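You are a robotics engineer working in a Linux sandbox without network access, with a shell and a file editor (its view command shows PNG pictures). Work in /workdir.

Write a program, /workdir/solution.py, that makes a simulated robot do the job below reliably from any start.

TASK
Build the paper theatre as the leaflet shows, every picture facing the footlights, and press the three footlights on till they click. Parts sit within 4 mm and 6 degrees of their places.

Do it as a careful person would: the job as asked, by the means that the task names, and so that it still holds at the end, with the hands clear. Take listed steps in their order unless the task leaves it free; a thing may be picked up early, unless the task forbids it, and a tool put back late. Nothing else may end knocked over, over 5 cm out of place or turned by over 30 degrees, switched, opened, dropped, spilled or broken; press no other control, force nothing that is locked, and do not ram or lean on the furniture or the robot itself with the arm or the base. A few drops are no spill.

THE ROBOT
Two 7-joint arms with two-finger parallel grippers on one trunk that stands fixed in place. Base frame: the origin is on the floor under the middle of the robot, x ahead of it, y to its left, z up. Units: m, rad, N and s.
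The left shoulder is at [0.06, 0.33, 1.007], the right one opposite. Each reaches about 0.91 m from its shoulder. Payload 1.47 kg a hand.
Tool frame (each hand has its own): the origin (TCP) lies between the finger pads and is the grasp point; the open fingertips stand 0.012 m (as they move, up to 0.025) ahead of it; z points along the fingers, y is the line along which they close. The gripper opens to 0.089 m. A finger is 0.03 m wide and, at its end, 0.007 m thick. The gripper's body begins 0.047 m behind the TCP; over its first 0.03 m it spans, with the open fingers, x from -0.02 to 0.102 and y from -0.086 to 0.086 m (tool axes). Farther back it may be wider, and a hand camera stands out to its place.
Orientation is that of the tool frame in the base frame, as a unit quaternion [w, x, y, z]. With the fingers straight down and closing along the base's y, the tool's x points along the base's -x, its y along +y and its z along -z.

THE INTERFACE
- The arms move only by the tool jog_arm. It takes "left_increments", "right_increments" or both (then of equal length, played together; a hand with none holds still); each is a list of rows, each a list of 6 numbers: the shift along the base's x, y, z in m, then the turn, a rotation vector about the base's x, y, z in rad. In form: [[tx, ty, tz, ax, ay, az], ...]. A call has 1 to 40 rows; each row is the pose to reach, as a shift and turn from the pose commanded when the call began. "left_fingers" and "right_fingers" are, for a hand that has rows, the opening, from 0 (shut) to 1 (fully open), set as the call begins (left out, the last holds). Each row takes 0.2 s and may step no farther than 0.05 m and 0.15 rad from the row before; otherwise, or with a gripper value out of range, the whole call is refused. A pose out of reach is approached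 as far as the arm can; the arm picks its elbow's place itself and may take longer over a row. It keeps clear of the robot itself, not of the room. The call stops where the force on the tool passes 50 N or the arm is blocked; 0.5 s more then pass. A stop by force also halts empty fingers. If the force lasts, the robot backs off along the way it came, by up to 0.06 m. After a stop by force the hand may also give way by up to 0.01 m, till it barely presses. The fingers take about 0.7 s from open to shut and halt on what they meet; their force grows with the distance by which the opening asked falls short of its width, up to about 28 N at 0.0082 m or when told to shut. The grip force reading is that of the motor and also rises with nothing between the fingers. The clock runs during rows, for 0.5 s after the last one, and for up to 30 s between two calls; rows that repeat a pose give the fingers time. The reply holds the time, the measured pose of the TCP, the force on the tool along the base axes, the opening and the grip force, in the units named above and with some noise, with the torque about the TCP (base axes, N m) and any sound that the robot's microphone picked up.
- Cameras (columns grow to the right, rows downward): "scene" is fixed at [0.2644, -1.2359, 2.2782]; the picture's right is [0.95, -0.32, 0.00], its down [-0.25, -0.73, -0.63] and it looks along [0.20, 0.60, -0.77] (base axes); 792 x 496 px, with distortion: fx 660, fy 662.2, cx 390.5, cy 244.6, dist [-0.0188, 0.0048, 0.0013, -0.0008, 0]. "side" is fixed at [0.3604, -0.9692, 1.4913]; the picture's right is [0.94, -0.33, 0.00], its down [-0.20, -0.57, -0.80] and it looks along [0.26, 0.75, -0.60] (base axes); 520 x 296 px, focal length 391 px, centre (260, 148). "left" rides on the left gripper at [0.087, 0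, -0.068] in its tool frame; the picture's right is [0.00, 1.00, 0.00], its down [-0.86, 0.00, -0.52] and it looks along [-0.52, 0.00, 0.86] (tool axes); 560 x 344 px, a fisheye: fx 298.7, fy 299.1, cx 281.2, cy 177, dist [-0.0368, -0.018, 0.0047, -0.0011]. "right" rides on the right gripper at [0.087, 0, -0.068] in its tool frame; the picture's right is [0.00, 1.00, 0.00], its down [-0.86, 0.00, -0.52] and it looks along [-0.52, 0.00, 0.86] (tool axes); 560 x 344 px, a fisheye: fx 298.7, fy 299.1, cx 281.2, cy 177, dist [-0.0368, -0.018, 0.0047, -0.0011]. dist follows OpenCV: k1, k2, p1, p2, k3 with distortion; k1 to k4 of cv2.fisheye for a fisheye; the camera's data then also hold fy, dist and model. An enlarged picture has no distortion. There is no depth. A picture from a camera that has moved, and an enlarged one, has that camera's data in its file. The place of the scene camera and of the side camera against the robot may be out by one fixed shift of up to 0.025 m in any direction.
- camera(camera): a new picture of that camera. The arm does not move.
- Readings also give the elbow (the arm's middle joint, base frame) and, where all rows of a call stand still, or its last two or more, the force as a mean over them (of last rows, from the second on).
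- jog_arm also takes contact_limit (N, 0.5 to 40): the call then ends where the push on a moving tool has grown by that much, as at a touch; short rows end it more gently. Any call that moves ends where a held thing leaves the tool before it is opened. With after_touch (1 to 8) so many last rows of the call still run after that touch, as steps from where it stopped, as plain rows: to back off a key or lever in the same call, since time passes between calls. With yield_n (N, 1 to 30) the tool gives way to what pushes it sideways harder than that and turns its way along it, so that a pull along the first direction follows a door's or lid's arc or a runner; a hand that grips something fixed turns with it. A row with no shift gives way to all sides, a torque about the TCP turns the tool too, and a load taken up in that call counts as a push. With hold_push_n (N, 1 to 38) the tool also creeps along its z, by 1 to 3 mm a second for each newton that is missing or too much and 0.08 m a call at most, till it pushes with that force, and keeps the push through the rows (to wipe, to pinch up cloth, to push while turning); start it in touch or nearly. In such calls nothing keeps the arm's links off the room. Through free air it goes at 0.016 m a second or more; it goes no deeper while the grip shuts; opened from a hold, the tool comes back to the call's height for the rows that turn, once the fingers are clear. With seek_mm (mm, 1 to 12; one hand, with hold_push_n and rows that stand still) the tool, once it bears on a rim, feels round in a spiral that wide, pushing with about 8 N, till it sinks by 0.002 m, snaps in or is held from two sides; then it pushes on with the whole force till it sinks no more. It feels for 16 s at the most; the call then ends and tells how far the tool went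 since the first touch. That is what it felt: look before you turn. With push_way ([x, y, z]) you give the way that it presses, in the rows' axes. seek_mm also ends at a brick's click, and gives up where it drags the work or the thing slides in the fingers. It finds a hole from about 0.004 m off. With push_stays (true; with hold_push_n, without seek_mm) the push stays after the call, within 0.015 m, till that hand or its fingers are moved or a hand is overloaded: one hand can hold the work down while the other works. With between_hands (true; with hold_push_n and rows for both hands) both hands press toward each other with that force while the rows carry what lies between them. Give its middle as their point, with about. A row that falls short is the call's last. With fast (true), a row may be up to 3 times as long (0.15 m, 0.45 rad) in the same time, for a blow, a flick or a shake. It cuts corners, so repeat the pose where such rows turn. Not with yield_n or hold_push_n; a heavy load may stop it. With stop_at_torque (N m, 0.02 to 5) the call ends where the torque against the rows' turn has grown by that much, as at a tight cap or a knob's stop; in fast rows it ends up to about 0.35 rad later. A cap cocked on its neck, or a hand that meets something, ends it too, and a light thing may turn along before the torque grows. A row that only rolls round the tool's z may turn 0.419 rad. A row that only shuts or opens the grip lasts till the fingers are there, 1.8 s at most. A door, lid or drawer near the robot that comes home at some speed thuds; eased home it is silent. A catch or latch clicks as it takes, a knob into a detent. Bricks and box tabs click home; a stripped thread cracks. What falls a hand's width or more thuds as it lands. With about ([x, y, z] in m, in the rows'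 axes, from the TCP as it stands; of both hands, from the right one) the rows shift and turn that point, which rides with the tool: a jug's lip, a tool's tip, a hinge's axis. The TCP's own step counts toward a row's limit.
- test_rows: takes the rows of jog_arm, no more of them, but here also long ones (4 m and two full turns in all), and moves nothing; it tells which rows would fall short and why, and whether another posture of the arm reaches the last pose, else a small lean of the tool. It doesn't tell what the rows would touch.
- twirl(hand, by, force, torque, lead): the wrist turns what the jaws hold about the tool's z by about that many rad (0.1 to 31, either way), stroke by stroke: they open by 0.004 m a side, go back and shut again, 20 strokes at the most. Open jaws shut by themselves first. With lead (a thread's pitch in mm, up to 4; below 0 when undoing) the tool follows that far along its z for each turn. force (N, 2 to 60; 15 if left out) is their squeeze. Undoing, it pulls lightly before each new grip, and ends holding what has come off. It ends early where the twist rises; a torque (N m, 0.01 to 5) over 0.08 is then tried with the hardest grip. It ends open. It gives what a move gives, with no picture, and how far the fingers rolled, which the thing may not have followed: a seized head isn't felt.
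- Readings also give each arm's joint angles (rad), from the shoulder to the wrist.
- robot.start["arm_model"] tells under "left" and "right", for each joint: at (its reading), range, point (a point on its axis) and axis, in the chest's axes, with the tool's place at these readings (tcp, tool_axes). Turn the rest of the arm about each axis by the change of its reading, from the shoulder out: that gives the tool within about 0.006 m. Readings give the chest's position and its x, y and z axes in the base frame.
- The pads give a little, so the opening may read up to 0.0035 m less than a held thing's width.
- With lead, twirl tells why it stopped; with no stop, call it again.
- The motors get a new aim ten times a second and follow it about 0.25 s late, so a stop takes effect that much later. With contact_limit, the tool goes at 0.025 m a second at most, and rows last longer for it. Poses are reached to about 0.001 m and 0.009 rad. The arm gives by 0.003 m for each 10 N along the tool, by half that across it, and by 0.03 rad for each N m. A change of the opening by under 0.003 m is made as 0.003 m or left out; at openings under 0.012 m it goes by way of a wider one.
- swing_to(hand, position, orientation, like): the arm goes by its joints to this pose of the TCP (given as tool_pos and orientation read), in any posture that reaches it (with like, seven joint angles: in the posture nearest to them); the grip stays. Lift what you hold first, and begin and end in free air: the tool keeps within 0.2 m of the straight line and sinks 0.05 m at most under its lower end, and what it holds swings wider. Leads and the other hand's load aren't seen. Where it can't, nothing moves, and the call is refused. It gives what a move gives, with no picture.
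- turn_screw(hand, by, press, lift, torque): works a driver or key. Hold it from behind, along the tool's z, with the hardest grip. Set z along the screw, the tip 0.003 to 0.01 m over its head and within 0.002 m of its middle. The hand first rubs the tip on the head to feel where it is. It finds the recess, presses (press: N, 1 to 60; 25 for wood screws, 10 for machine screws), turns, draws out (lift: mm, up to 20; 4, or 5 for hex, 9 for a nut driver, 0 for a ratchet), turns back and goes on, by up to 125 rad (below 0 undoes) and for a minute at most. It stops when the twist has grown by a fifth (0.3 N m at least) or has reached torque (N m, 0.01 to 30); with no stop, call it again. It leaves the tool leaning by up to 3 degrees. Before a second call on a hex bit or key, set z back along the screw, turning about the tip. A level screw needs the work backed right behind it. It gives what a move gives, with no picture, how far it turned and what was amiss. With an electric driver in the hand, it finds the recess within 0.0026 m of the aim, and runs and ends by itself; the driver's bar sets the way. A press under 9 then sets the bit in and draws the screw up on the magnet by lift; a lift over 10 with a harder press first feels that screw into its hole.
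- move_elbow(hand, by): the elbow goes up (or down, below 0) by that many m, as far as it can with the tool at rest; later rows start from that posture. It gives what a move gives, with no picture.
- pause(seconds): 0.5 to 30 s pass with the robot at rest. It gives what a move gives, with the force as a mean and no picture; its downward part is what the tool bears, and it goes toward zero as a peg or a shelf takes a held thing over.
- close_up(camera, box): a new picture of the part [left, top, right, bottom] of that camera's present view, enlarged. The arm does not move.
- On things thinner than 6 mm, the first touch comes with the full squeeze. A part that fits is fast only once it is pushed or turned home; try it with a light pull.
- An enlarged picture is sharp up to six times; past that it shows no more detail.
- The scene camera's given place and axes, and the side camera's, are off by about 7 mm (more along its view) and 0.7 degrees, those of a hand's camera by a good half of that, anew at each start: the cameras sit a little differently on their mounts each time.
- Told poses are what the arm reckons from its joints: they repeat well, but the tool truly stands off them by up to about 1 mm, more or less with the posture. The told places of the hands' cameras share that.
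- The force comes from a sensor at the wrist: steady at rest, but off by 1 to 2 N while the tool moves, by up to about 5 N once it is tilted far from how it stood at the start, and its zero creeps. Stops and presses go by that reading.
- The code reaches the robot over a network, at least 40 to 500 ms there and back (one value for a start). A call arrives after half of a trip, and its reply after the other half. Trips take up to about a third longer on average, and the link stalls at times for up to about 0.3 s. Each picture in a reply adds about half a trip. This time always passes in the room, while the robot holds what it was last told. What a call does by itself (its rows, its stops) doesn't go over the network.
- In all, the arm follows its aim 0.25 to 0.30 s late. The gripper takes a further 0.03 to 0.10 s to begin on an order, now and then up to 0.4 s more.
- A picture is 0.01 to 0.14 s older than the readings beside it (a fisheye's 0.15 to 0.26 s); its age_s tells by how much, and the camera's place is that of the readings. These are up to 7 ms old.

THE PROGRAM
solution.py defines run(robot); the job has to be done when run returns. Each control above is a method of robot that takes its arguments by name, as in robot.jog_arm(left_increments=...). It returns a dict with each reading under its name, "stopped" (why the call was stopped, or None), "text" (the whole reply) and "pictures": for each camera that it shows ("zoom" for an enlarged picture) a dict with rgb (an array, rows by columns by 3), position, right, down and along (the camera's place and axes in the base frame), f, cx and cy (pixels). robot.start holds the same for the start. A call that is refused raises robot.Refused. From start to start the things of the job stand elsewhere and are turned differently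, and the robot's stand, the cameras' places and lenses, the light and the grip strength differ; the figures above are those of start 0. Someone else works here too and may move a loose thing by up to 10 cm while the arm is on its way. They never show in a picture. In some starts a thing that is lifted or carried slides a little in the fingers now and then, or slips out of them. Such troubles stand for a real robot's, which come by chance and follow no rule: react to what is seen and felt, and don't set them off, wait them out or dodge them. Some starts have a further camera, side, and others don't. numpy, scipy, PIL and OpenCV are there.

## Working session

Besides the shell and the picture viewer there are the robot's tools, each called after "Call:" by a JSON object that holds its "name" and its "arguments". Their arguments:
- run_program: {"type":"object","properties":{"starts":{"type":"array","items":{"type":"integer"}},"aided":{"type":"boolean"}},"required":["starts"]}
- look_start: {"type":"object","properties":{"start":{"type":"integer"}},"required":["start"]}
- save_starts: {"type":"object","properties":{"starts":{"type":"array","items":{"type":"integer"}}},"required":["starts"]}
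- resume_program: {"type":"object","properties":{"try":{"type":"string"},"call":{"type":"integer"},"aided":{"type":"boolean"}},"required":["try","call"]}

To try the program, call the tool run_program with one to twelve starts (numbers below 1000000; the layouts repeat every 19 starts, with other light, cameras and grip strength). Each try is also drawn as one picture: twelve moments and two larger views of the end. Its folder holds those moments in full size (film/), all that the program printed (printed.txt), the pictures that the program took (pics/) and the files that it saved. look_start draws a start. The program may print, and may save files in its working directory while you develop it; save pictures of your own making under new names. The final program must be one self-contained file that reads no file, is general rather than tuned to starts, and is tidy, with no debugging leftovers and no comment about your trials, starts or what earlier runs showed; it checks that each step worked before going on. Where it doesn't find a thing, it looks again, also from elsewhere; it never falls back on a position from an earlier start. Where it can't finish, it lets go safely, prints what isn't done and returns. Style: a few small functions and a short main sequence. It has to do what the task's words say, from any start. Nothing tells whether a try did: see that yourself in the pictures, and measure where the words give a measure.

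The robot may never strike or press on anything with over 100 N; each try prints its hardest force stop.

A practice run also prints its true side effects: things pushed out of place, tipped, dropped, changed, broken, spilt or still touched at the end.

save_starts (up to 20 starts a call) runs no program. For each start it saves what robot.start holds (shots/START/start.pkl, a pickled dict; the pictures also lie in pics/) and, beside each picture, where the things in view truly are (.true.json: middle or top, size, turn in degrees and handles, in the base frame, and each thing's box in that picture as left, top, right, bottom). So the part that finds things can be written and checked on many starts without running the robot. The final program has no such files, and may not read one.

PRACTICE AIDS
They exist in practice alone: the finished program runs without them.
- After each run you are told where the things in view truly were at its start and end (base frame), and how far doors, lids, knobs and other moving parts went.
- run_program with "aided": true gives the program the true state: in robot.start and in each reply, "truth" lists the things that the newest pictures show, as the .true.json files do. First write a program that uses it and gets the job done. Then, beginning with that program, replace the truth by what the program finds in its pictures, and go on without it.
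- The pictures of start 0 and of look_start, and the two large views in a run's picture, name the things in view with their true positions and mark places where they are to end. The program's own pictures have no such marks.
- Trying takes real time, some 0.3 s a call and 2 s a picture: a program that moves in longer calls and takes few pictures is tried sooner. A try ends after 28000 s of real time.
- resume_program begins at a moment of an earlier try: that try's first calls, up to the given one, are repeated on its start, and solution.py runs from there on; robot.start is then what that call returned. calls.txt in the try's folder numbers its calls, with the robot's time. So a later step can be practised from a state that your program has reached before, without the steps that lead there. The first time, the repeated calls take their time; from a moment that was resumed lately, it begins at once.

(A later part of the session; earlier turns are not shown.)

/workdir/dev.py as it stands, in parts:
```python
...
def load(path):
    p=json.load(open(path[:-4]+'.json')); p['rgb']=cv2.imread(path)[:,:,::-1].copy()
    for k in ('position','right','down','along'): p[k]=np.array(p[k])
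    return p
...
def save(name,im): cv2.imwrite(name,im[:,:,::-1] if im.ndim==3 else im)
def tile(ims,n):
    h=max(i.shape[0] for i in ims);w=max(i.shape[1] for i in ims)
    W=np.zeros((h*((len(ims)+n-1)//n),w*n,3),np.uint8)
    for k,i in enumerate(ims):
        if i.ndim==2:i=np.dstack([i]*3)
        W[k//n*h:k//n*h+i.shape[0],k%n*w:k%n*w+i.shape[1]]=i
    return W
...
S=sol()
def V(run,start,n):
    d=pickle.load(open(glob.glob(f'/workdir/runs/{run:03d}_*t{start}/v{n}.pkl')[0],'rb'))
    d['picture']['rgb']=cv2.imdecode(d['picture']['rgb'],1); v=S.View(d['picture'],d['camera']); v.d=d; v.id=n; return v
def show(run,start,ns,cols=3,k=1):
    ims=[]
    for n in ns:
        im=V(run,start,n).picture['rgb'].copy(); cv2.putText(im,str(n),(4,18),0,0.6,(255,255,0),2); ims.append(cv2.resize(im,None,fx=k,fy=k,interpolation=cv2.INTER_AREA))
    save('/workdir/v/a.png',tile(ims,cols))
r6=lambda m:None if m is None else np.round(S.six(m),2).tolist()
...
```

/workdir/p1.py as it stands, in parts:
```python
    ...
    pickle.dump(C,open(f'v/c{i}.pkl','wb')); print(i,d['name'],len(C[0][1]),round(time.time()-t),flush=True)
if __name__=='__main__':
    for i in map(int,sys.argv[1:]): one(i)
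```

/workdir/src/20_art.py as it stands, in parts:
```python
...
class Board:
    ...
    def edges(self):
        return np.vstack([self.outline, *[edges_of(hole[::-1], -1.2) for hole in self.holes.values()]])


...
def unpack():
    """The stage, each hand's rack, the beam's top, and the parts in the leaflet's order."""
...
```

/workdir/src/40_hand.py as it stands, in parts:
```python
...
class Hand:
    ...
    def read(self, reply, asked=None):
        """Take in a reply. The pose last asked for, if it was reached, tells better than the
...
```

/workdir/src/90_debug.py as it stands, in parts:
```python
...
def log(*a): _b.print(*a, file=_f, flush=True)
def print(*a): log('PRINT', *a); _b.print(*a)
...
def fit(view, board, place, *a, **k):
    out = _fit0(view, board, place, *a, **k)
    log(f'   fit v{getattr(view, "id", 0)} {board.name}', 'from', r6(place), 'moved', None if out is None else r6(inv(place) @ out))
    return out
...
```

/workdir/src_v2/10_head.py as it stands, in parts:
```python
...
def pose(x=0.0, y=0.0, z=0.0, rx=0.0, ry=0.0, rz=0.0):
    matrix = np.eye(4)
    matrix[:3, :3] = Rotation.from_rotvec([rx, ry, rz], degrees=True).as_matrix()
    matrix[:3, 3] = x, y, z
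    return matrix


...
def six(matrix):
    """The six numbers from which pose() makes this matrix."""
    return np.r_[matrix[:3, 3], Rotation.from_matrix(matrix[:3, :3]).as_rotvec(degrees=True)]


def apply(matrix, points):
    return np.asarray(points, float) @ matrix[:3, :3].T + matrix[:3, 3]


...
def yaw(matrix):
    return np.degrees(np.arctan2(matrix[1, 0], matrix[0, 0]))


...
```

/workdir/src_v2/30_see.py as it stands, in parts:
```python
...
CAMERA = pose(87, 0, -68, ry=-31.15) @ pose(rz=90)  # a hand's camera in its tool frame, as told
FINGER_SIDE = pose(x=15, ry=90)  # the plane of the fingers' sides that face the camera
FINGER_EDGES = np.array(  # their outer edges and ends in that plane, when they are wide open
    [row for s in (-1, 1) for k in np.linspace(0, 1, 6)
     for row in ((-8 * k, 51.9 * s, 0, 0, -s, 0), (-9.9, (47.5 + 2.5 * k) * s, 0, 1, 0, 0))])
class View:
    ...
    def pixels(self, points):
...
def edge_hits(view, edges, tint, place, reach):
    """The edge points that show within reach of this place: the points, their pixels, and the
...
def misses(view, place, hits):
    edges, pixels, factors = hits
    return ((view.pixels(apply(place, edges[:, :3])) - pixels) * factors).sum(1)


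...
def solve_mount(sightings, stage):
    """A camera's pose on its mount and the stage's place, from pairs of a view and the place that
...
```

```bash
cd /workdir; cat dev.py; grep -n -E 'calibrate' runs/046_start40/log.txt | cut -c1-200 | sed 's/ q \[.*\]//' | head -50; grep -n -E 'fit v([0-9]|1[0-9]) ' runs/046_start40/log.txt | cut -c1-200
```

```text
import numpy as np, cv2, json, pickle
def proj(p,P):
    P=np.asarray(P,float); d=P-np.array(p['position']); x,y,z=d@np.array(p['right']),d@np.array(p['down']),d@np.array(p['along'])
    fy=p.get('fy',p['f']); m=p.get('model')
    if m=='fisheye':
        r=np.hypot(x,y)+1e-12; th=np.arctan2(r,z); k=p['dist']
        t=th*(1+k[0]*th**2+k[1]*th**4+k[2]*th**6+k[3]*th**8); a,b=t*x/r,t*y/r
    else:
        a,b=x/z,y/z
        if m=='radial':
            k=p['dist']; r2=a*a+b*b; s=1+k[0]*r2+k[1]*r2**2+k[4]*r2**3
            a,b=a*s+2*k[2]*a*b+k[3]*(r2+2*a*a), b*s+k[2]*(r2+2*b*b)+2*k[3]*a*b
    return np.stack([p['cx']+p['f']*a,p['cy']+fy*b],-1)
def load(path):
    p=json.load(open(path[:-4]+'.json')); p['rgb']=cv2.imread(path)[:,:,::-1].copy()
    for k in ('position','right','down','along'): p[k]=np.array(p[k])
    return p
def ortho(p,O,ex,ey,w,h,res):
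    u,v=np.meshgrid(np.arange(w),np.arange(h))
    P=np.array(O)+res*(u[...,None]*np.array(ex)+v[...,None]*np.array(ey))
    q=proj(p,P).astype(np.float32)
    return cv2.remap(p['rgb'],q[...,0],q[...,1],cv2.INTER_CUBIC)
def save(name,im): cv2.imwrite(name,im[:,:,::-1] if im.ndim==3 else im)
def tile(ims,n):
    h=max(i.shape[0] for i in ims);w=max(i.shape[1] for i in ims)
    W=np.zeros((h*((len(ims)+n-1)//n),w*n,3),np.uint8)
    for k,i in enumerate(ims):
        if i.ndim==2:i=np.dstack([i]*3)
        W[k//n*h:k//n*h+i.shape[0],k%n*w:k%n*w+i.shape[1]]=i
    return W
def pk(run,name):
    import glob
    return pickle.load(open(glob.glob(f'/workdir/runs/{run:03d}_*/{name}.pkl')[0],'rb'))
import glob, types
def sol():
    m=types.ModuleType('sol'); import sys; sys.modules['sol']=m
    exec(''.join(open(f).read() for f in sorted(glob.glob('/workdir/src/[1-8][0-9]_*.py'))),m.__dict__); return m
S=sol()
def V(run,start,n):
    d=pickle.load(open(glob.glob(f'/workdir/runs/{run:03d}_*t{start}/v{n}.pkl')[0],'rb'))
    d['picture']['rgb']=cv2.imdecode(d['picture']['rgb'],1); v=S.View(d['picture'],d['camera']); v.d=d; v.id=n; return v
def show(run,start,ns,cols=3,k=1):
    ims=[]
    for n in ns:
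        im=V(run,start,n).picture['rgb'].copy(); cv2.putText(im,str(n),(4,18),0,0.6,(255,255,0),2); ims.append(cv2.resize(im,None,fx=k,fy=k,interpolation=cv2.INTER_AREA))
    save('/workdir/v/a.png',tile(ims,cols))
r6=lambda m:None if m is None else np.round(S.six(m),2).tolist()
def rect(v,place,xs,ys,k,gain=2,tick=10):
    x,y=np.meshgrid(np.arange(xs[0],xs[1],1/k),np.arange(ys[1],ys[0],-1/k))
    im=np.nan_to_num(v.colours(S.apply(place,np.dstack([x,y,0*x]))))
    im=np.clip(im*gain,0,255).astype(np.uint8).copy()
    for a in range(int(np.ceil(xs[0]/tick))*tick,xs[1],tick):
        X=int((a-xs[0])*k); cv2.line(im,(X,0),(X,8),(0,255,255)); cv2.putText(im,str(a),(X-10,20),0,0.4,(0,255,255))
    for a in range(int(np.ceil(ys[0]/5))*5,ys[1],5):
        Y=int((ys[1]-a)*k); cv2.line(im,(0,Y),(8,Y),(0,255,255)); cv2.putText(im,str(a),(10,Y+4),0,0.4,(0,255,255))
    return im
def drops(run):
    out=[]
    for f in sorted(glob.glob(f'/workdir/runs/{run:03d}_*/drop*.pkl'),key=lambda f:(int(f.split('start')[1].split('/')[0]),int(f.split('drop')[1][:-4]))):
        d=pickle.load(open(f,'rb')); d['start']=int(f.split('start')[1].split('/')[0]); d['run']=run; out.append(d)
    return out
1:  #3 t13.1 r aim/guesses/calibrate n17 at [538.0, -46.8, 1063.6] e [0.7, 0.6, -0.4, -0.3, 0.2, -0.4] F [0.1, -0.3, 0.1] gap 88.7 0.1 
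2:  #4 view 1 r guesses/calibrate (344, 560)
3:   match v1 guesses/calibrate 0.78 [644.09, -199.96, 770.0, 0.0, 0.0, -12.0] off [5.91, 99.96, 0.0, 0.0, 0.0, 168.0]
4:  #5 t17.9 r aim/calibrate n9 at [466.9, -168.5, 943.7] e [-0.3, 0.3, -0.0, -0.1, 0.3, -0.1] F [-0.1, 0.0, 0.0] gap 88.7 0.0 
5:  #7 view 2 r calibrate (560, 560)
6:   match v2 calibrate 0.78 [644.71, -197.02, 770.0, 0.0, 0.0, -12.0] off [0.0, 3.0, 0.0, 0.0, 0.0, 0.0]
8:  #8 t23.7 r aim/calibrate n17 at [644.6, -130.8, 1010.3] e [0.5, 0.5, 0.0, -0.1, -0.2, -0.2] F [-0.1, 0.1, 0.1] gap 88.7 0.1 
9:  #10 view 3 r calibrate (560, 560)
10:   match v3 calibrate 0.80 [641.78, -196.4, 770.0, 0.0, 0.0, -12.0] off [-3.0, 3.0, 0.0, 0.0, 0.0, 0.0]
12:  #11 t29.4 r aim/calibrate n17 at [647.9, -198.4, 1019.7] e [-0.1, 0.1, -0.2, 0.3, -0.1, -0.1] F [0.2, 0.2, 0.1] gap 88.7 0.1 
13:  #13 view 4 r calibrate (560, 560)
14:   match v4 calibrate 0.83 [645.34, -194.09, 778.0, 0.0, 0.0, -12.0] off [0.0, 6.0, 8.0, 0.0, 0.0, 0.0]
16:  #14 t35.3 r aim/calibrate n17 at [644.3, -302.3, 997.5] e [0.2, -0.5, -0.7, 0.1, 0.1, -0.0] F [-0.3, 0.6, 0.1] gap 88.7 0.1 
17:  #16 view 5 r calibrate (560, 560)
18:   match v5 calibrate 0.85 [641.78, -196.4, 770.0, 0.0, 0.0, -12.0] off [-3.0, 3.0, 0.0, 0.0, 0.0, 0.0]
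35:  #24 t60.8 l aim/guesses/calibrate n30 at [488.7, -201.0, 1050.3] e [-0.7, 1.4, 0.4, 0.1, -0.2, -0.0] F [-0.1, -0.3, 0.1] gap 88.7 0.2 
36:  #25 view 9 l guesses/calibrate (344, 560)
37:   match v9 guesses/calibrate 0.65 [647.07, -190.59, 770.11, 0.0, 0.0, -12.0] off [-4.18, -5.25, 0.0, 0.0, 0.0, 168.0]
38:  #26 t64.9 l aim/calibrate n5 at [469.7, -221.2, 943.8] e [-0.5, 0.6, -0.0, 0.1, -0.3, -0.1] F [0.2, -0.4, -0.5] gap 88.7 0.1 
39:  #28 view 10 l calibrate (560, 560)
40:   match v10 calibrate 0.60 [637.02, -194.58, 778.11, 0.0, 0.0, -12.0] off [-9.0, -6.0, 8.0, 0.0, 0.0, 0.0]
42:  #29 t70.6 l aim/calibrate n17 at [591.9, -208.6, 1013.0] e [-0.7, 0.7, -0.3, -0.2, 0.1, -0.2] F [-0.1, -0.4, -0.3] gap 88.7 0.1 
43:  #31 view 11 l calibrate (560, 560)
44:   match v11 calibrate 0.72 [640.58, -192.27, 770.11, 0.0, 0.0, -12.0] off [-6.0, -3.0, 0.0, 0.0, 0.0, 0.0]
46:  #32 t76.4 l aim/calibrate n17 at [637.3, -178.4, 1019.2] e [0.5, 0.4, -0.3, -0.2, -0.0, -0.0] F [0.0, 0.1, -0.3] gap 88.7 0.0 
47:  #34 view 12 l calibrate (560, 560)
48:   match v12 calibrate 0.70 [639.95, -195.21, 770.11, 0.0, 0.0, -12.0] off [-6.0, -6.0, 0.0, 0.0, 0.0, 0.0]
50:  #35 t82.1 l aim/calibrate n17 at [647.2, -89.0, 998.2] e [0.1, -0.2, -0.1, -0.1, 0.0, 0.3] F [0.0, -0.4, -0.1] gap 88.7 0.1 
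51:  #37 view 13 l calibrate (560, 560)
52:   match v13 calibrate 0.71 [641.2, -189.34, 778.11, 0.0, 0.0, -12.0] off [-6.0, 0.0, 8.0, 0.0, 0.0, 0.0]
7:   fit v2 stage from [644.71, -197.02, 770.0, 0.0, 0.0, -12.0] moved [-4.34, 0.02, 1.91, -0.2, -0.13, -1.15]
11:   fit v3 stage from [641.78, -196.4, 770.0, 0.0, 0.0, -12.0] moved [-0.02, 1.82, 3.62, -0.39, 0.12, -1.06]
15:   fit v4 stage from [645.34, -194.09, 778.0, 0.0, 0.0, -12.0] moved [-1.93, -0.93, -3.92, -0.15, 0.25, -1.01]
19:   fit v5 stage from [641.78, -196.4, 770.0, 0.0, 0.0, -12.0] moved [-0.36, -0.58, 3.38, -0.18, 0.11, -0.96]
26:   fit v7 pale rack from [627.89, -490.83, 759.61, 0.0, 0.0, -90.0] moved [-0.24, 0.89, 0.0, 0.0, 0.0, -0.81]
41:   fit v10 stage from [637.02, -194.58, 778.11, 0.0, 0.0, -12.0] moved [3.79, 2.9, -4.18, -0.16, -0.28, -0.98]
45:   fit v11 stage from [640.58, -192.27, 770.11, 0.0, 0.0, -12.0] moved [-0.06, -0.24, 3.58, 0.23, -0.07, -0.79]
49:   fit v12 stage from [639.95, -195.21, 770.11, 0.0, 0.0, -12.0] moved [0.37, 0.9, 4.37, 0.19, 0.05, -0.77]
53:   fit v13 stage from [641.2, -189.34, 778.11, 0.0, 0.0, -12.0] moved [0.67, -1.06, -5.21, 0.13, 0.05, -0.77]
60:   fit v15 dark rack from [622.05, 86.16, 759.38, 0.0, 0.0, -90.0] moved [0.97, 2.72, 0.0, 0.0, 0.0, 0.03]
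82:   fit v18 stage from [540.77, -202.36, 769.88, 0.0, 0.0, -12.0] moved [0.06, -0.53, 0.0, 0.0, 0.0, -0.11]
```

```bash
cd /workdir; cat > c1.py <<'E'
from dev import *
from sol import *
import sys,re
S.log=lambda *a:None
def sightings(run,start,hand):
    L=open(glob.glob(f'runs/{run:03d}_*t{start}/log.txt')[0]).read().split('\n'); out=[]
    stage=unpack()[0]
    ids=[int(l.split()[2]) for l in L if re.search(r'view \d+ %s calibrate'%hand[0],l)][-4:]
    for n in ids:
        l=[l for l in L if f'fit v{n} stage' in l][0]; a,b=[eval(x) for x in re.findall(r'\[.*?\]',l)]
        out.append((V(run,start,n),pose(*a)@pose(*b)))
    return out
if __name__=='__main__':
  for start in (40,31,33,37):
    for hand in ('right','left'):
        s=sightings(46,start,hand); stage=unpack()[0]
        m,p=solve_mount(s,stage); print(start,hand,r6(m),r6(p), 'tool',r6(CAMERA@m@inv(CAMERA)))
        for v,pl in s:
            v.camera=v.camera@m
            fixed=v.d['tool']@FINGER_SIDE
            h=edge_hits(v,FINGER_EDGES,(-1,-1,-1),fixed,2); e=misses(v,fixed,h) if len(h[0]) else []
            print('   ',v.id,r6(inv(p)@fit(v,stage,p,range(6))),len(e),np.round(e,1))
  show(46,40,[2,3,4,5],2,0.8)
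E
python3 c1.py
```

```text
40 right [-1.47, 0.87, 3.45, 0.18, 0.41, -0.49] [642.89, -195.83, 770.1, 0.0, 0.0, -12.48] tool [-2.31, -0.4, 2.78, -0.1, 0.18, -0.63]
    2 [0.3, 0.31, -0.39, -0.36, 0.04, -0.05] 0 []
    3 [0.2, -0.01, 0.32, -0.17, 0.01, 0.03] 5 [1.5 1.6 1.6 1.6 1.6]
    4 [0.28, 0.25, 0.53, -0.31, -0.08, 0.02] 15 [-0.3 -0.2 -0.2 -0.1 -0.2 -0.2  1.4  1.4  1.4 -0.9  1.4 -0.7  1.4 -0.7
  1.4]
    5 [-0.63, -0.08, 0.01, 0.11, -0.36, -0.12] 6 [-0.1 -0.   0.1  0.2  0.2  0.1]
40 left [-2.45, -0.53, 3.65, 0.31, 0.14, 0.18] [643.05, -193.84, 769.88, 0.0, 0.0, -12.98] tool [-1.07, -2.32, 3.86, -0.21, 0.31, 0.08]
    10 [0.16, 0.04, 0.02, -0.06, 0.09, 0.01] 6 [0.6 0.6 0.6 0.5 0.7 0.5]
    11 [-0.09, -0.15, 0.18, -0.07, 0.05, -0.01] 5 [0.5 0.5 0.5 0.5 1.1]
    12 [-0.21, 0.09, 0.66, -0.03, -0.24, 0.06] 3 [-0.1 -0.1 -0. ]
    13 [0.15, 0.16, 0.12, -0.19, 0.08, 0.0] 6 [0.1 0.1 0.1 0.1 0.1 0.1]
31 right [2.0, 2.72, 1.18, -0.07, -0.22, 0.09] [656.38, -85.66, 770.43, 0.0, 0.0, 163.79] tool [-3.02, 1.55, -0.49, 0.14, -0.07, 0.19]
    2 [0.0, -0.03, -0.04, -0.09, -0.07, -0.03] 5 [0.1 0.1 0.1 0.1 1. ]
    3 [0.01, -0.0, 0.2, -0.07, -0.11, -0.04] 10 [-0.  -0.  -0.7 -0.  -0.2 -0.  -0.2 -0.  -0.2 -0. ]
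    4 [0.02, -0.11, 0.24, -0.09, 0.08, 0.01] 19 [ 0.1  0.1  0.1  0.1  0.  -0.9  0.  -0.6  0.1  0.1 -0.   0.   0.1  0.
 -0.   0.2 -0.   0.1 -0.1]
    5 [-0.16, 0.17, 0.23, -0.32, -0.07, 0.04] 9 [0.1 0.1 0.1 0.3 0.3 0.3 0.3 0.3 0.3]
31 left [0.95, 1.8, 3.43, -0.0, 0.52, -0.05] [656.37, -84.81, 770.13, 0.0, 0.0, 164.0] tool [-3.32, 1.92, 2.0, -0.42, -0.0, -0.31]
    10 [0.13, 0.04, 0.17, 0.03, -0.04, -0.01] 12 [ 0.2  0.2  0.1 -0.1 -0.3  0.1 -0.2  0.2  0.1 -0.2  0.   0.2]
    11 [0.07, 0.2, 0.14, -0.06, 0.02, -0.01] 12 [-0.1  0.4  0.2  0.4  0.2  0.4  0.2  0.4  0.2  0.3 -0.1  0.4]
    12 [0.09, -0.08, 0.13, -0.09, 0.06, 0.02] 0 []
    13 [-0.12, 0.01, -0.25, 0.09, -0.07, -0.01] 5 [-0.1 -0.1 -0.1  0.4 -0.2]
33 right [-4.0, -5.35, -1.01, -0.05, -0.36, 0.01] [619.76, -91.79, 770.61, -0.0, -0.0, -96.53] tool [5.04, -4.66, 1.82, 0.31, -0.05, 0.2]
    2 [-0.14, -0.44, 0.3, 0.03, -0.03, 0.01] 12 [-0.  -0.4 -0.  -0.4  0.  -0.4 -0.1 -0.4 -0.1 -0.2 -0.1 -0.4]
    3 [-0.28, 0.07, 0.02, 0.06, 0.03, 0.0] 0 []
    4 [0.11, 0.09, 0.03, 0.08, -0.03, -0.02] 17 [-0.1 -0.1 -0.1 -0.1 -0.2 -0.1 -0.3 -0.1 -0.3 -0.1 -0.2 -0.1  0.2  0.2
  0.1  0.1  0.7]
    5 [0.18, -0.25, -0.42, -0.01, 0.12, -0.02] 7 [-0.3 -0.3 -0.3 -0.3 -0.3 -0.3 -0.3]
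33 left [-3.07, 0.85, 2.33, 0.04, -0.31, -0.12] [620.61, -92.01, 769.74, -0.0, -0.0, -96.4] tool [-1.88, -3.54, 1.61, 0.33, 0.04, 0.05]
    10 [-0.26, -0.58, 0.39, -0.06, -0.19, -0.05] 7 [0.4 0.5 0.1 0.5 0.1 0.2 0.1]
    11 [0.21, -0.25, -0.02, 0.12, -0.24, -0.06] 0 []
    12 [-0.07, -0.15, 0.03, 0.26, -0.17, -0.05] 9 [ 0.7  0.7  0.7 -0.4  0.7 -0.5  0.7  0.2  0.5]
    13 [-0.44, 0.38, 0.32, 0.11, -0.32, -0.01] 6 [0.3 0.3 0.3 0.3 0.3 0.4]
37 right [-2.74, 2.08, -1.57, 0.15, -0.21, -0.05] [650.2, -131.39, 770.68, -0.0, -0.0, -93.14] tool [-0.78, -3.07, -2.18, 0.2, 0.15, 0.06]
    2 [-0.12, 0.22, -0.14, -0.04, -0.04, -0.04] 15 [ 1.2  0.2  1.8  0.2 -0.1  0.1 -0.4  0.1 -0.3  0.1 -0.2  0.1  0.3  0.3
  1.3]
    3 [-0.16, 0.02, 0.06, -0.17, -0.01, -0.02] 0 []
    4 [0.07, 0.08, 0.3, -0.17, 0.08, 0.01] 18 [-0.1 -0.2 -0.1 -0.2 -0.3 -0.2 -0.1 -0.2 -0.1 -0.2 -0.3 -0.2  0.   0.
  0.   0.   0.   0. ]
    5 [0.3, -0.02, 0.14, -0.18, 0.12, 0.0] 4 [-0.1 -0.3  1.4 -0.1]
37 left [2.51, 4.95, -1.73, 0.14, -0.36, 0.43] [651.2, -131.0, 770.63, -0.0, -0.0, -93.29] tool [-3.17, 1.56, -3.83, 0.09, 0.14, 0.55]
    10 [0.08, -0.06, 0.07, -0.1, -0.05, -0.04] 13 [1.2 0.1 0.7 0.3 0.5 0.  0.8 0.1 0.7 0.1 0.7 0.5 0.7]
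    11 [-0.04, -0.26, 0.33, 0.06, -0.1, -0.03] 0 []
    12 [0.08, 0.03, 0.32, 0.08, 0.03, -0.02] 16 [ 0.7  0.8  0.3  0.3 -0.5  0.2 -0.7  0.2  0.   0.1  0.1  0.1 -0.7  0.
 -0.2  0. ]
    13 [-0.17, 0.1, -0.0, 0.2, -0.16, 0.04] 0 []
```

View /workdir/v/a.png

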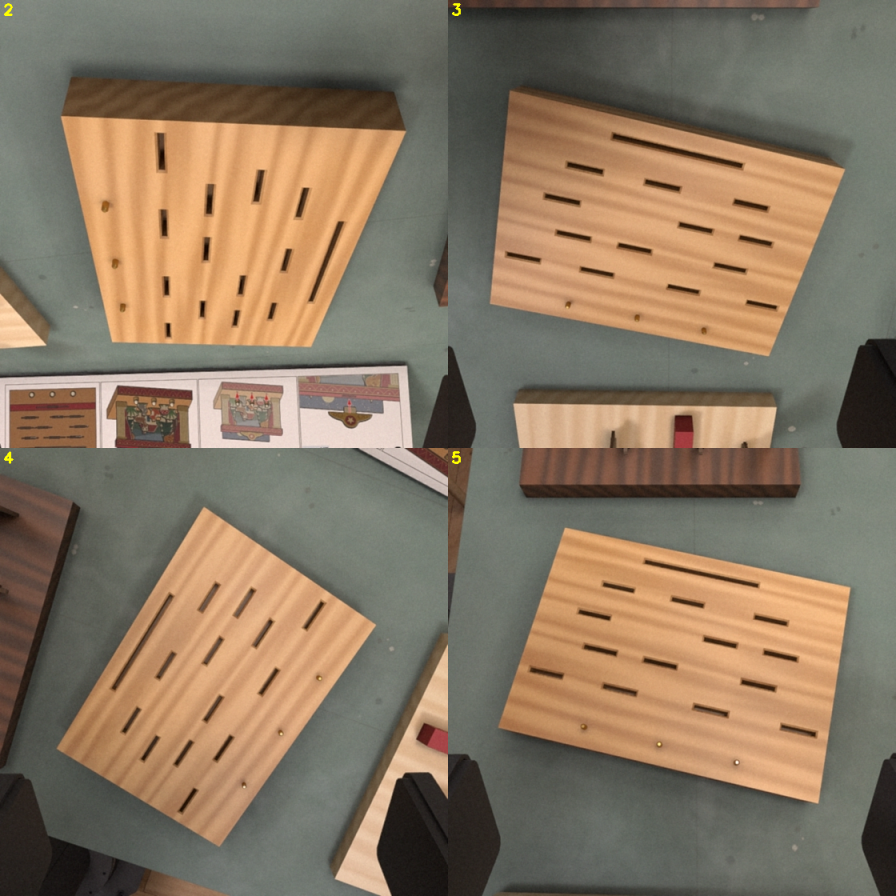

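```bash
cd /workdir; cat > c2.py <<'E'
from c1 import *
def solve(s,stage,wf,sig=None,f=0.4):
    guess = pose(*s[0][1][:3, 3], rz=yaw(s[0][1]))
    marks = [(view, edge_hits(view, stage.edges(), stage.tint, place, 1), None) for view, place in s]
    def all_misses(x):
        back, place = inv(pose(*x[:6])), guess @ pose(*x[6:9], rz=x[9])
        return np.concatenate([misses(view, view.camera @ back @ inv(view.camera) @ place, hits) for view, hits, fixed in marks])
    x = least_squares(all_misses, np.zeros(10)).x
    x = least_squares(all_misses, x, loss="soft_l1", f_scale=0.4).x
    return pose(*x[:6]), guess @ pose(*x[6:9], rz=x[9])
s=sightings(46,40,'right'); stage=unpack()[0]
m,p=solve(s,stage,0); print(r6(m),r6(p))
ims=[]
for v,pl in s:
    print(r6(pl), r6(v.camera), r6(inv(v.d['tool'])@v.camera@inv(CAMERA)), np.round(np.array(v.picture['position'])*1000-v.camera[:3,3],2))
    v.camera=v.camera@m; fixed=v.d['tool']@FINGER_SIDE
    h=edge_hits(v,FINGER_EDGES,(-1,-1,-1),fixed,2); e=misses(v,fixed,h) if len(h[0]) else []
    print('   ',v.id,r6(inv(p)@fit(v,stage,p,range(6))),len(e),np.round(e,1), h[0][:,1])
    im=v.picture['rgb'].copy()
    for q in v.pixels(apply(fixed,FINGER_EDGES[:,:3])): cv2.circle(im,tuple(np.round(q*16).astype(int)),16,(255,0,0),-1,shift=4)
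    ims.append(im[380:])
save('v/a.png',cv2.resize(tile(ims[1:],1),None,fx=2,fy=2))
E
python3 c2.py
```

```text
[-1.17, 0.07, 3.69, 0.07, 0.35, -0.24] [642.91, -195.77, 769.99, 0.0, 0.0, -12.72]
[640.47, -196.1, 771.91, -0.21, -0.11, -13.15] [361.87, -149.28, 971.39, 100.88, 84.76, 43.54] [0.13, 0.25, 0.17, -0.1, 0.11, -0.08] [-0.47 -0.32 -0.19]
    2 [0.45, 0.24, -0.51, -0.18, -0.07, 0.0] 0 [] []
[642.14, -194.62, 773.62, -0.38, 0.16, -13.06] [644.2, -51.38, 1086.82, 154.77, -0.03, 0.15] [-0.1, -0.06, -0.13, 0.05, -0.08, -0.0] [-1.1  -0.62 -0.32]
    3 [0.2, -0.08, 0.14, -0.27, -0.08, 0.03] 0 [] []
[643.26, -194.6, 774.08, -0.12, 0.26, -13.01] [701.04, -179.53, 1114.69, 140.73, -98.44, -8.88] [-0.18, 0.05, -0.23, 0.03, -0.15, -0.06] [-1.34 -0.27 -0.49]
    4 [0.33, 0.24, 0.36, -0.36, 0.03, 0.01] 9 [ 0.8  1.   1.   1.   1.   1.  -0.9 -0.4 -0.5] [-47.5 -48.  -48.5 -49.  -49.5 -50.   51.9  51.9  51.9]
[641.31, -196.89, 773.38, -0.17, 0.13, -12.96] [644.14, -290.77, 1107.56, -164.96, -0.03, 0.11] [-0.02, -0.19, -0.02, 0.18, -0.01, -0.02] [-0.74 -0.43 -0.46]
    5 [-0.66, 0.02, -0.09, -0.03, -0.27, -0.1] 6 [1.2 1.1 1.3 1.4 1.4 1.4] [-47.5 -48.  -48.5 -49.  -49.5 -50. ]
```

View /workdir/v/a.png

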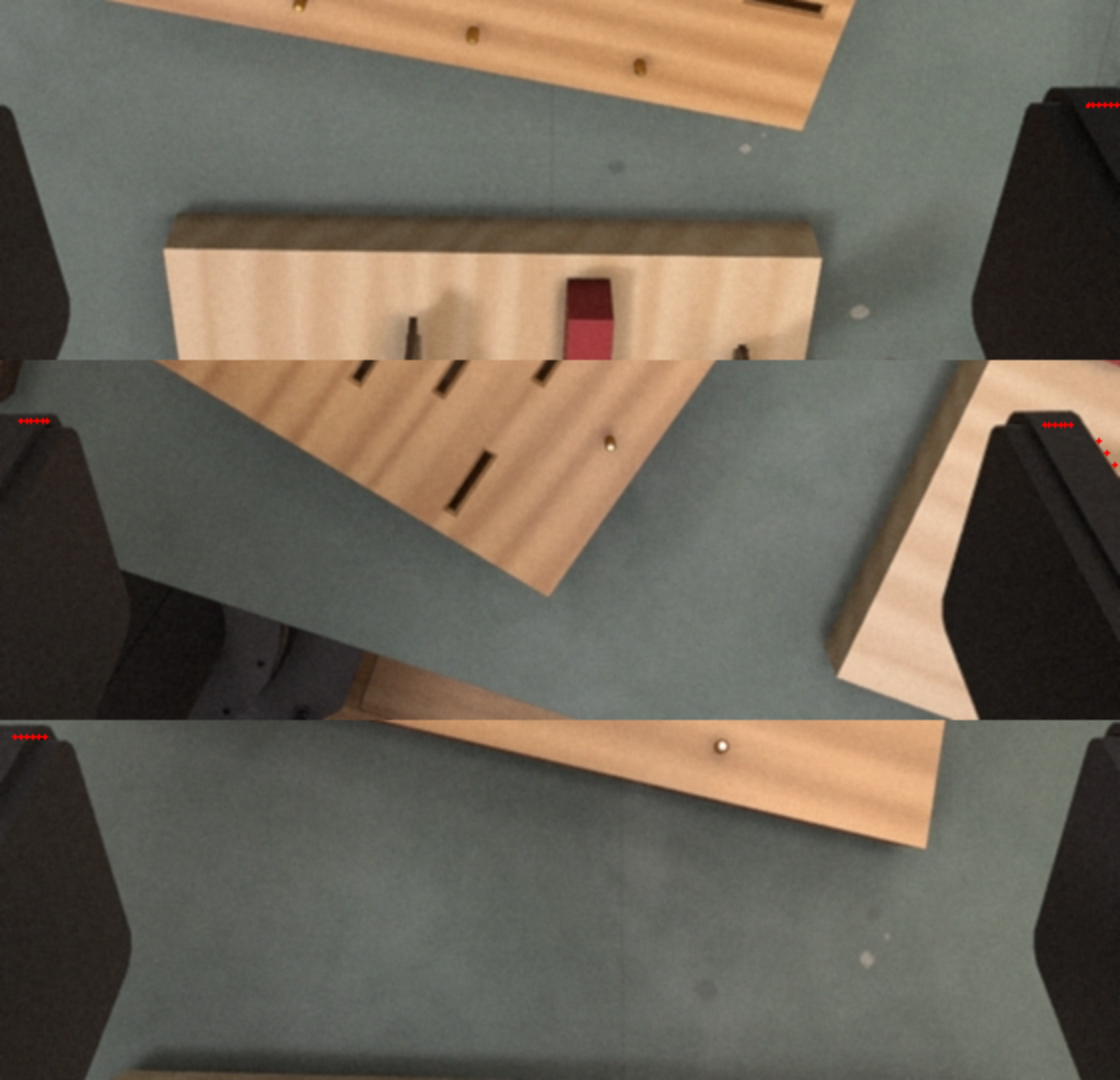

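```bash
cd /workdir; ls runs | tr '\n' ' '; ls runs/034_start8 | grep -v '^v' | head -30; python3 - <<'E'
from dev import *
v=V(34,8,30); print([t for t in v.d['truth'] if 'stage' in str(t)][:1] if isinstance(v.d['truth'],list) else str(v.d['truth'])[:600])
E
```

```text
002_start3 003_start3 004_start11 005_start11 006_start11 007_start5 008_start11 009_start0 009_start4 009_start7 010_start0 010_start11 010_start7 011_start8 012_start0 012_start11 013_start11 014_start0 014_start11 014_start2 014_start7 015_start0 015_start11 015_start8 016_start0 016_start3 016_start8 017_start17 017_start4 017_start9 018_start14 018_start15 018_start4 019_start14 020_start14 021_start14 022_start14 023_start14 024_start19 024_start20 024_start21 024_start23 024_start24 024_start25 024_start29 024_start32 025_start23 026_start23 027_start23 028_start14 029_start19 029_start20 029_start22 029_start23 029_start24 029_start26 029_start27 029_start28 029_start30 029_start32 030_start24 031_start24 032_start0 032_start11 032_start13 032_start15 032_start16 032_start4 032_start7 032_start8 033_start14 034_start14 034_start15 034_start4 034_start8 035_start14 036_start14 037_start24 038_start24 039_start24 040_start24 041_start24 042_start24 043_start24 044_start24 045_start24 046_start31 046_start33 046_start34 046_start35 046_start36 046_start37 046_start40 046_start44 047_start36 048_start40 calls.txt
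ck101.pkl
ck173.pkl
ck193.pkl
ck213.pkl
ck224.pkl
ck345.pkl
ck365.pkl
ck385.pkl
ck396.pkl
ck521.pkl
ck541.pkl
ck562.pkl
ck573.pkl
ck66.pkl
ck663.pkl
ck710.pkl
ck731.pkl
ck742.pkl
ck90.pkl
film
film.png
log.txt
pics
printed.txt
solution.py
[{'name': 'theatre stage', 'centre': [0.496, -0.088, 0.758], 'size': [0.23, 0.164, 0.036], 'yaw': -91.0, 'tilt': 0, 'foot_top_z': [0.74, 0.776]}]
```

```bash
cd /workdir; cat > c3.py <<'E'
from c1 import *
import os
def data(run,start,hand):
    L=open(glob.glob(f'runs/{run:03d}_*t{start}/log.txt')[0]).read().split('\n')
    wide=[int(l.split()[2]) for l in L if re.search(r'view \d+ %s guesses'%hand[0],l)]
    return sightings(run,start,hand),[V(run,start,n) for n in wide]
def stage_only(s,stage):
    guess = pose(*s[0][1][:3, 3], rz=yaw(s[0][1]))
    marks = [(view, edge_hits(view, stage.edges(), stage.tint, place, 1)) for view, place in s]
    def all_misses(x):
        back, place = inv(pose(*x[:6])), guess @ pose(*x[6:9], rz=x[9])
        return np.concatenate([misses(view, view.camera @ back @ inv(view.camera) @ place, hits) for view, hits in marks])
    x = least_squares(all_misses, np.zeros(10)).x
    x = least_squares(all_misses, x, loss="soft_l1", f_scale=0.4).x
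    return pose(*x[:6]), guess @ pose(*x[6:9], rz=x[9])
CASES=[(int(d[5:8]),int(d.split('start')[1])) for d in sorted(glob.glob('runs/029*')+glob.glob('runs/034*')+glob.glob('runs/046*'))]
if __name__=='__main__':
  for run,start in CASES:
    for hand in ('right','left'):
        s,w=data(run,start,hand); stage=unpack()[0]; m,p=stage_only(s,stage)
        v=w[0]; out=[]
        for v in w[:2]:
            cam=v.camera@inv(v.d['mount']); fixed=cam@inv(CAMERA)@FINGER_SIDE; v.camera=cam@m
            h=edge_hits(v,FINGER_EDGES,(-1,-1,-1),fixed,4); e=misses(v,fixed,h)
            g=[e[(h[0][:,3]==a)&(np.sign(h[0][:,1])==b)] for a in (1,0) for b in (-1,1)]
            out.append(' '.join('%5.2f(%d)'%(np.median(x) if len(x) else 9,len(x)) for x in g))
        print(run,start,hand[0],'%.1f %.1f %.1f %7.2f'%(*p[:3,3],yaw(p)),' | '.join(out))
E
python3 c3.py
```

```text
29 19 r 692.7 -146.8 770.7   90.21  1.31(6)  0.89(6)  0.44(6) -0.02(6) |  1.30(6)  0.86(6)  0.56(6) -0.02(6)
29 19 l 692.0 -146.8 769.9   90.18  2.10(6)  2.01(6)  0.28(6)  1.40(6) |  2.10(6)  1.99(6)  0.24(6)  0.58(6)
29 20 r 665.5 -127.4 770.0   87.77  1.29(6)  1.43(6)  0.06(6)  0.35(6) |  1.30(6)  1.30(6)  0.03(6)  0.27(6)
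29 20 l 666.1 -126.9 770.1   87.99  0.80(6)  1.27(6)  3.67(5)  0.11(6) |  0.93(6)  1.27(6)  0.02(6)  0.07(6)
29 22 r 662.0 -148.9 769.4  -84.46  2.07(6)  2.10(6)  0.81(6) -0.20(6) |  2.11(6)  2.12(6)  0.85(6) -0.06(6)
29 22 l 662.2 -149.9 770.0  -84.50  0.60(6)  0.83(6)  0.54(6) -0.31(6) |  0.70(6)  0.93(6)  0.54(6) -0.27(6)
29 23 r 709.3 -185.2 769.6  -84.48  1.48(6)  1.72(6)  0.52(6)  0.49(6) |  1.93(6)  2.08(6)  0.54(6)  0.43(6)
29 23 l 708.3 -185.8 770.4  -84.66  0.91(6)  0.89(6)  0.67(6)  0.15(6) |  0.55(6)  0.90(6)  0.64(6)  0.24(6)
29 24 r 652.1 -66.5 769.9   -6.04  1.31(6)  1.01(6) -0.76(6)  0.69(6) |  1.34(6)  1.01(6) -0.74(6)  0.71(6)
29 24 l 651.4 -66.9 770.0   -5.81  1.79(6)  1.91(6)  0.03(6)  0.24(6) |  1.76(6)  1.86(6)  0.04(6)  0.04(6)
29 26 r 660.1 -4.2 770.3 -173.47  0.59(6)  0.24(6)  0.04(5) -0.02(6) |  0.73(6)  0.22(6)  0.06(6) -0.04(6)
29 26 l 659.9 -3.6 770.3 -173.04  0.06(6)  0.67(6)  0.62(6) -0.44(6) |  0.04(6)  0.47(6)  0.64(6) -0.42(6)
29 27 r 550.4 -98.0 769.9  -93.33  1.45(6)  0.86(6)  1.04(6) -0.41(6) |  1.48(6)  0.94(6)  0.71(6) -0.36(6)
29 27 l 550.7 -97.3 769.4  -93.23  1.86(6)  0.90(6)  0.56(6)  0.27(6) |  1.86(6)  0.98(6)  0.55(6)  0.26(6)
29 28 r 671.9 -48.8 770.6  -85.45 -0.03(6) -0.03(6)  0.00(6)  0.21(6) | -0.03(6) -0.03(6)  0.06(6)  0.19(6)
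29 28 l 671.7 -47.7 770.1  -85.50  0.99(6)  1.12(6)  0.10(6)  0.21(6) |  0.99(6)  1.07(6)  0.09(6)  0.16(6)
29 30 r 618.0 -46.8 770.2  -93.59  0.75(5)  0.53(6)  0.02(6) -0.13(6) |  0.77(6)  0.54(6)  0.11(6) -0.13(6)
29 30 l 617.9 -46.4 769.9  -93.64  1.58(6)  1.45(6)  0.40(6)  0.31(6) |  1.59(6)  1.31(6)  0.39(6)  0.28(6)
29 32 r 603.5 -221.7 770.6    9.09  2.26(6) -0.78(6) -0.60(6) -0.32(6) | -0.70(6) -0.82(6) -0.54(6) -0.30(6)
29 32 l 603.4 -221.5 770.1    9.01  0.11(6) -0.15(6)  0.05(6) -0.28(5) |  0.09(6) -0.17(6)  0.04(6) -0.27(6)
34 14 r 618.2 -91.4 769.8  -96.72  1.15(6)  0.76(6)  0.90(6) -0.11(6) |  1.13(6)  0.77(6)  0.91(6) -0.15(6)
34 14 l 619.1 -91.7 770.5  -96.74  1.45(6)  1.22(6)  0.74(6)  0.19(6) |  1.43(6)  1.18(6)  0.79(6)  0.15(6)
34 15 r 702.2 -102.6 768.8  -89.54  0.88(6)  0.96(6) -0.97(6)  0.51(6) |  0.92(6)  0.78(6) -0.87(6)  0.48(6)
34 15 l 700.9 -103.4 770.6  -89.56  1.19(6)  0.30(6) -0.51(6)  0.37(6) |  0.54(6)  0.28(6) -0.44(6)  0.36(6)
34 4 r 709.0 -186.0 769.6  -84.78  1.56(6)  1.29(6)  0.55(6) -0.26(6) |  1.64(6)  1.23(6)  0.64(6) -0.33(6)
34 4 l 709.2 -185.7 771.4  -84.89  0.48(6)  0.33(6) -0.05(6)  0.10(6) |  0.28(6)  0.15(6) -0.06(6)  0.07(6)
34 8 r 551.4 -97.6 770.5  -93.00  0.32(6)  0.42(6)  0.16(6) -0.22(6) |  0.36(6)  2.04(6)  0.17(6) -0.16(6)
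34 8 l 550.4 -98.1 769.7  -93.10  0.90(6)  0.82(6)  0.31(6) -0.23(6) |  0.90(6)  0.75(6)  0.32(6) -0.23(6)
46 31 r 656.4 -85.6 770.3  163.83  2.30(6)  0.95(6) -0.10(6) -0.13(6) |  0.93(6)  0.95(6) -0.01(6) -0.13(6)
46 31 l 656.3 -84.8 770.1  164.09 -0.55(6)  0.19(6)  0.25(6) -0.48(6) | -0.56(6)  0.16(6)  0.30(6) -0.48(6)
46 33 r 619.8 -91.8 770.6  -96.53 -0.34(6) -0.37(6) -0.42(6) -0.30(6) | -0.32(6) -0.36(6) -0.34(6) -0.28(6)
46 33 l 620.7 -92.0 769.5  -96.47  1.54(6)  1.60(6)  0.62(5) -0.78(6) |  1.53(6)  1.58(6)  0.54(6) -0.79(6)
46 34 r 700.9 -102.9 769.7  -89.36  0.81(6)  0.62(6)  0.37(6) -0.34(6) |  0.82(6)  2.72(6)  0.42(6) -0.36(6)
46 34 l 701.2 -102.8 769.7  -89.26  1.68(6)  1.04(6)  0.22(6) -0.27(6) |  0.71(6)  1.03(6)  0.11(6) -0.34(6)
46 35 r 634.7 -36.1 769.7   14.73  2.83(5)  0.91(6)  0.32(6) -0.00(6) |  1.09(6)  0.89(6)  0.28(6)  0.02(6)
46 35 l 634.5 -35.9 770.5   14.90  0.29(6)  1.08(6)  0.50(6)  0.14(6) |  0.29(6)  0.98(6)  0.52(6)  0.10(6)
46 36 r 580.1 -97.2 770.6  -96.28  0.06(6)  0.43(6)  0.35(6) -0.08(6) |  0.08(6)  0.24(6)  0.39(6) -0.09(6)
46 36 l 579.9 -97.8 769.9  -96.27  1.07(6)  1.44(6) -0.25(6)  0.46(6) |  1.26(6)  1.38(6) -0.31(6)  0.38(6)
46 37 r 650.2 -131.4 770.6  -93.09  0.76(6)  1.08(6)  0.46(6)  0.20(6) |  0.85(6)  1.05(6)  0.47(6)  0.17(6)
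46 37 l 651.3 -131.1 770.4  -93.22  2.18(6)  1.85(6)  0.64(6) -0.38(6) |  2.18(6)  1.73(6)  0.64(6) -0.27(6)
46 40 r 642.9 -195.8 770.0  -12.72  1.36(6)  2.37(6)  1.85(6) -0.55(6) |  1.38(6)  2.54(6)  1.89(6) -0.59(6)
46 40 l 643.0 -193.9 769.9  -12.98  1.00(6)  1.10(6)  0.22(6)  0.21(6) |  1.02(6)  1.00(6)  0.29(6) -0.45(6)
46 44 r 680.8 4.2 770.2  164.40  3.06(6)  1.79(6) -0.21(6) -0.18(6) |  1.50(6)  1.81(6) -0.19(6) -0.06(5)
46 44 l 680.0 2.9 770.2  164.29  0.26(6)  0.28(6) -0.10(6) -0.30(6) |  0.27(6)  0.20(6)  0.19(6) -0.33(6)
```

```bash
cd /workdir; cat > c4.py <<'E'
from c3 import *
import pickle
def solve2(s,wides,sig,wf,end=10.9):
    E=FINGER_EDGES.copy(); E[E[:,3]==1,0]=-end
    guess = pose(*s[0][1][:3, 3], rz=yaw(s[0][1])); fixed=inv(CAMERA)@FINGER_SIDE; marks=[]
    def f(x):
        m,p=pose(*x[:6]),guess@pose(*x[6:9],rz=x[9])
        return np.concatenate([six(inv(p)@v.camera@m@inv(v.camera)@seen)/sig for v,seen in s]+[wf*misses(v,v.camera@inv(m)@fixed,h) for v,h in marks])
    x=least_squares(f,np.zeros(10)).x
    for reach in (3,1.5):
        marks=[(v,edge_hits(v,E,(-1,-1,-1),v.camera@inv(pose(*x[:6]))@fixed,reach)) for v in wides]
        x=least_squares(f,x,loss='soft_l1').x
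    return pose(*x[:6]),guess@pose(*x[6:9],rz=x[9])
def own(run,start):
    L=open(glob.glob(f'runs/{run:03d}_*t{start}/log.txt')[0]).read().split('\n'); out=[]; parts={p.name:p for p in unpack()[3]}
    for i,l in enumerate(L):
        if l.startswith('OWN') and 'None' not in l:
            name=l[4:].split(' [')[0]; n=int(re.search(r'fit v(\d+)',L[i-1])[1]); v=V(run,start,n); st=unpack()[0]
            for p in parts.values():
                if p.name==name: break
                st.holes.pop(p.slot,None)
            pl=pose(*eval('['+l.split(' [')[1])); h=edge_hits(v,st.edges(),st.tint,pl,1); v.rgb=None; v.picture['rgb']=None
            out.append((name,parts[name].hand,parts[name].slot,v,pl,h))
    return out
try: D=pickle.load(open('/tmp/cal.pkl','rb'))
except Exception:
    D={c:({h:data(*c,h) for h in('left','right')},own(*c)) for c in CASES}; pickle.dump(D,open('/tmp/cal.pkl','wb'))
def evaluate(name,solver):
    A=[];B=[];Z=[];W=[];Y=[]
    for c,(d,o) in D.items():
        sol={h:solver(*d[h]) for h in d}; o=o[:10]
        if len(o)<10: continue
        P=[]
        for nm,h,slot,v,pl,hits in o:
            k=v.camera@inv(v.camera@inv(v.d['mount'])@sol[h][0])
            x=least_squares(lambda x:misses(v,k@pl@pose(x[0],x[1],rz=x[2]),hits),np.zeros(3),loss='cauchy',f_scale=0.5).x
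            P.append(pl@pose(x[0],x[1],rz=x[2]))
        ref=P[0]@pose(*np.median([six(inv(P[0])@p) for p in P],0))
        e=np.array([six(inv(ref@pose(*q[2][:2]))@p@pose(*q[2][:2]))[[0,1,5]] for q,p in zip(o,P)]); l=np.array([q[1]=='left' for q in o])
        A.append(np.vstack([e[l]-np.median(e[l],0),e[~l]-np.median(e[~l],0)])); B.append(np.median(e[l],0)-np.median(e[~l],0)); Z+=[sol[h][1][2,3] for h in sol]
        Y.append(six(inv(sol['left'][1])@sol['right'][1])[[0,1,5]])
        if c==(46,40): W=np.round(B[-1],2),np.round(A[-1][-4:,1],1)
    A=np.vstack(A); B=np.array(B)
    print('%-28s'%name,'within',np.round(np.abs(A).mean(0),2),'between',np.round(B.mean(0),2),np.round(B.std(0),2),'z %.2f %.2f'%(np.mean(Z),np.std(Z)),'cal',np.round(np.std(Y,0),2),W,flush=True)
if __name__=='__main__':
    st=unpack()[0]
    evaluate('old',lambda s,w:solve_mount(s,st))
    evaluate('stage only',lambda s,w:stage_only(s,st))
    for sig in ((.4,.4,.4,.2,.2,.05),(.4,.4,.4,.1,.1,.03),(.3,.3,.5,.3,.3,.1)):
        for wf in (0.001,1,3):
            evaluate(f'{sig[2:]} {wf}',lambda s,w:solve2(s,w[:1],np.array(sig),wf))
E
time python3 c4.py
```

```text
old                          within [0.22 0.15 0.02] between [-0.46 -0.03 -0.07] [0.62 0.75 0.19] z 770.19 0.42 cal [0.52 0.83 0.19] (array([-1.68,  1.28, -0.48]), array([ 0. , -0.7,  0.5, -0. ]))
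stage only                   within [0.22 0.15 0.02] between [-0.11 -0.07  0.  ] [0.67 0.83 0.16] z 770.09 0.45 cal [0.51 0.83 0.17] (array([-1.19,  1.09, -0.21]), array([ 0.2, -0.3,  0.6, -0.2]))
(0.4, 0.2, 0.2, 0.05) 0.001  within [0.21 0.13 0.02] between [-0.12 -0.13 -0.04] [0.64 0.78 0.15] z 770.07 0.44 cal [0.48 0.8  0.13] (array([-1.52,  0.22,  0.1 ]), array([ 0.1, -0.1,  0.4, -0.5]))
(0.4, 0.2, 0.2, 0.05) 1      within [0.21 0.13 0.02] between [-0.12 -0.17 -0.04] [0.6  0.56 0.12] z 769.97 0.42 cal [0.46 0.71 0.11] (array([-1.56, -0.2 ,  0.12]), array([ 0.1, -0.1,  0.3, -0.6]))
(0.4, 0.2, 0.2, 0.05) 3      within [0.23 0.14 0.02] between [-0.13 -0.17 -0.05] [0.62 0.54 0.21] z 769.92 0.49 cal [0.46 0.7  0.19] (array([-1.55, -0.42,  0.16]), array([ 0.1, -0.1,  0.3, -0.6]))
(0.4, 0.1, 0.1, 0.03) 0.001  within [0.21 0.13 0.02] between [-0.12 -0.12 -0.04] [0.64 0.78 0.14] z 770.07 0.44 cal [0.48 0.8  0.12] (array([-1.5 ,  0.22,  0.1 ]), array([ 0.1, -0.1,  0.4, -0.5]))
(0.4, 0.1, 0.1, 0.03) 1      within [0.21 0.13 0.02] between [-0.13 -0.17 -0.04] [0.6  0.57 0.12] z 769.98 0.43 cal [0.45 0.71 0.11] (array([-1.6 , -0.18,  0.1 ]), array([ 0.1, -0.1,  0.4, -0.5]))
(0.4, 0.1, 0.1, 0.03) 3      within [0.23 0.14 0.02] between [-0.14 -0.22 -0.04] [0.63 0.51 0.14] z 769.91 0.48 cal [0.46 0.69 0.13] (array([-1.65, -0.42,  0.13]), array([ 0.1, -0.1,  0.3, -0.6]))
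(0.5, 0.3, 0.3, 0.1) 0.001   within [0.21 0.13 0.02] between [-0.1  -0.11 -0.04] [0.66 0.76 0.14] z 770.08 0.46 cal [0.48 0.8  0.12] (array([-1.47,  0.19,  0.13]), array([ 0.1, -0.1,  0.5, -0.5]))
(0.5, 0.3, 0.3, 0.1) 1       within [0.21 0.13 0.02] between [-0.1  -0.14 -0.05] [0.6  0.58 0.14] z 770.01 0.41 cal [0.47 0.73 0.13] (array([-1.47, -0.21,  0.18]), array([ 0.1, -0.1,  0.3, -0.6]))
(0.5, 0.3, 0.3, 0.1) 3       within [0.23 0.16 0.02] between [-0.12 -0.06 -0.1 ] [0.61 0.65 0.31] z 769.95 0.51 cal [0.47 0.71 0.29] (array([-1.43, -0.37,  0.18]), array([ 0.1, -0.1,  0.3, -0.6]))
real	1m48.288s
user	1m46.994s
sys	0m6.380s
```

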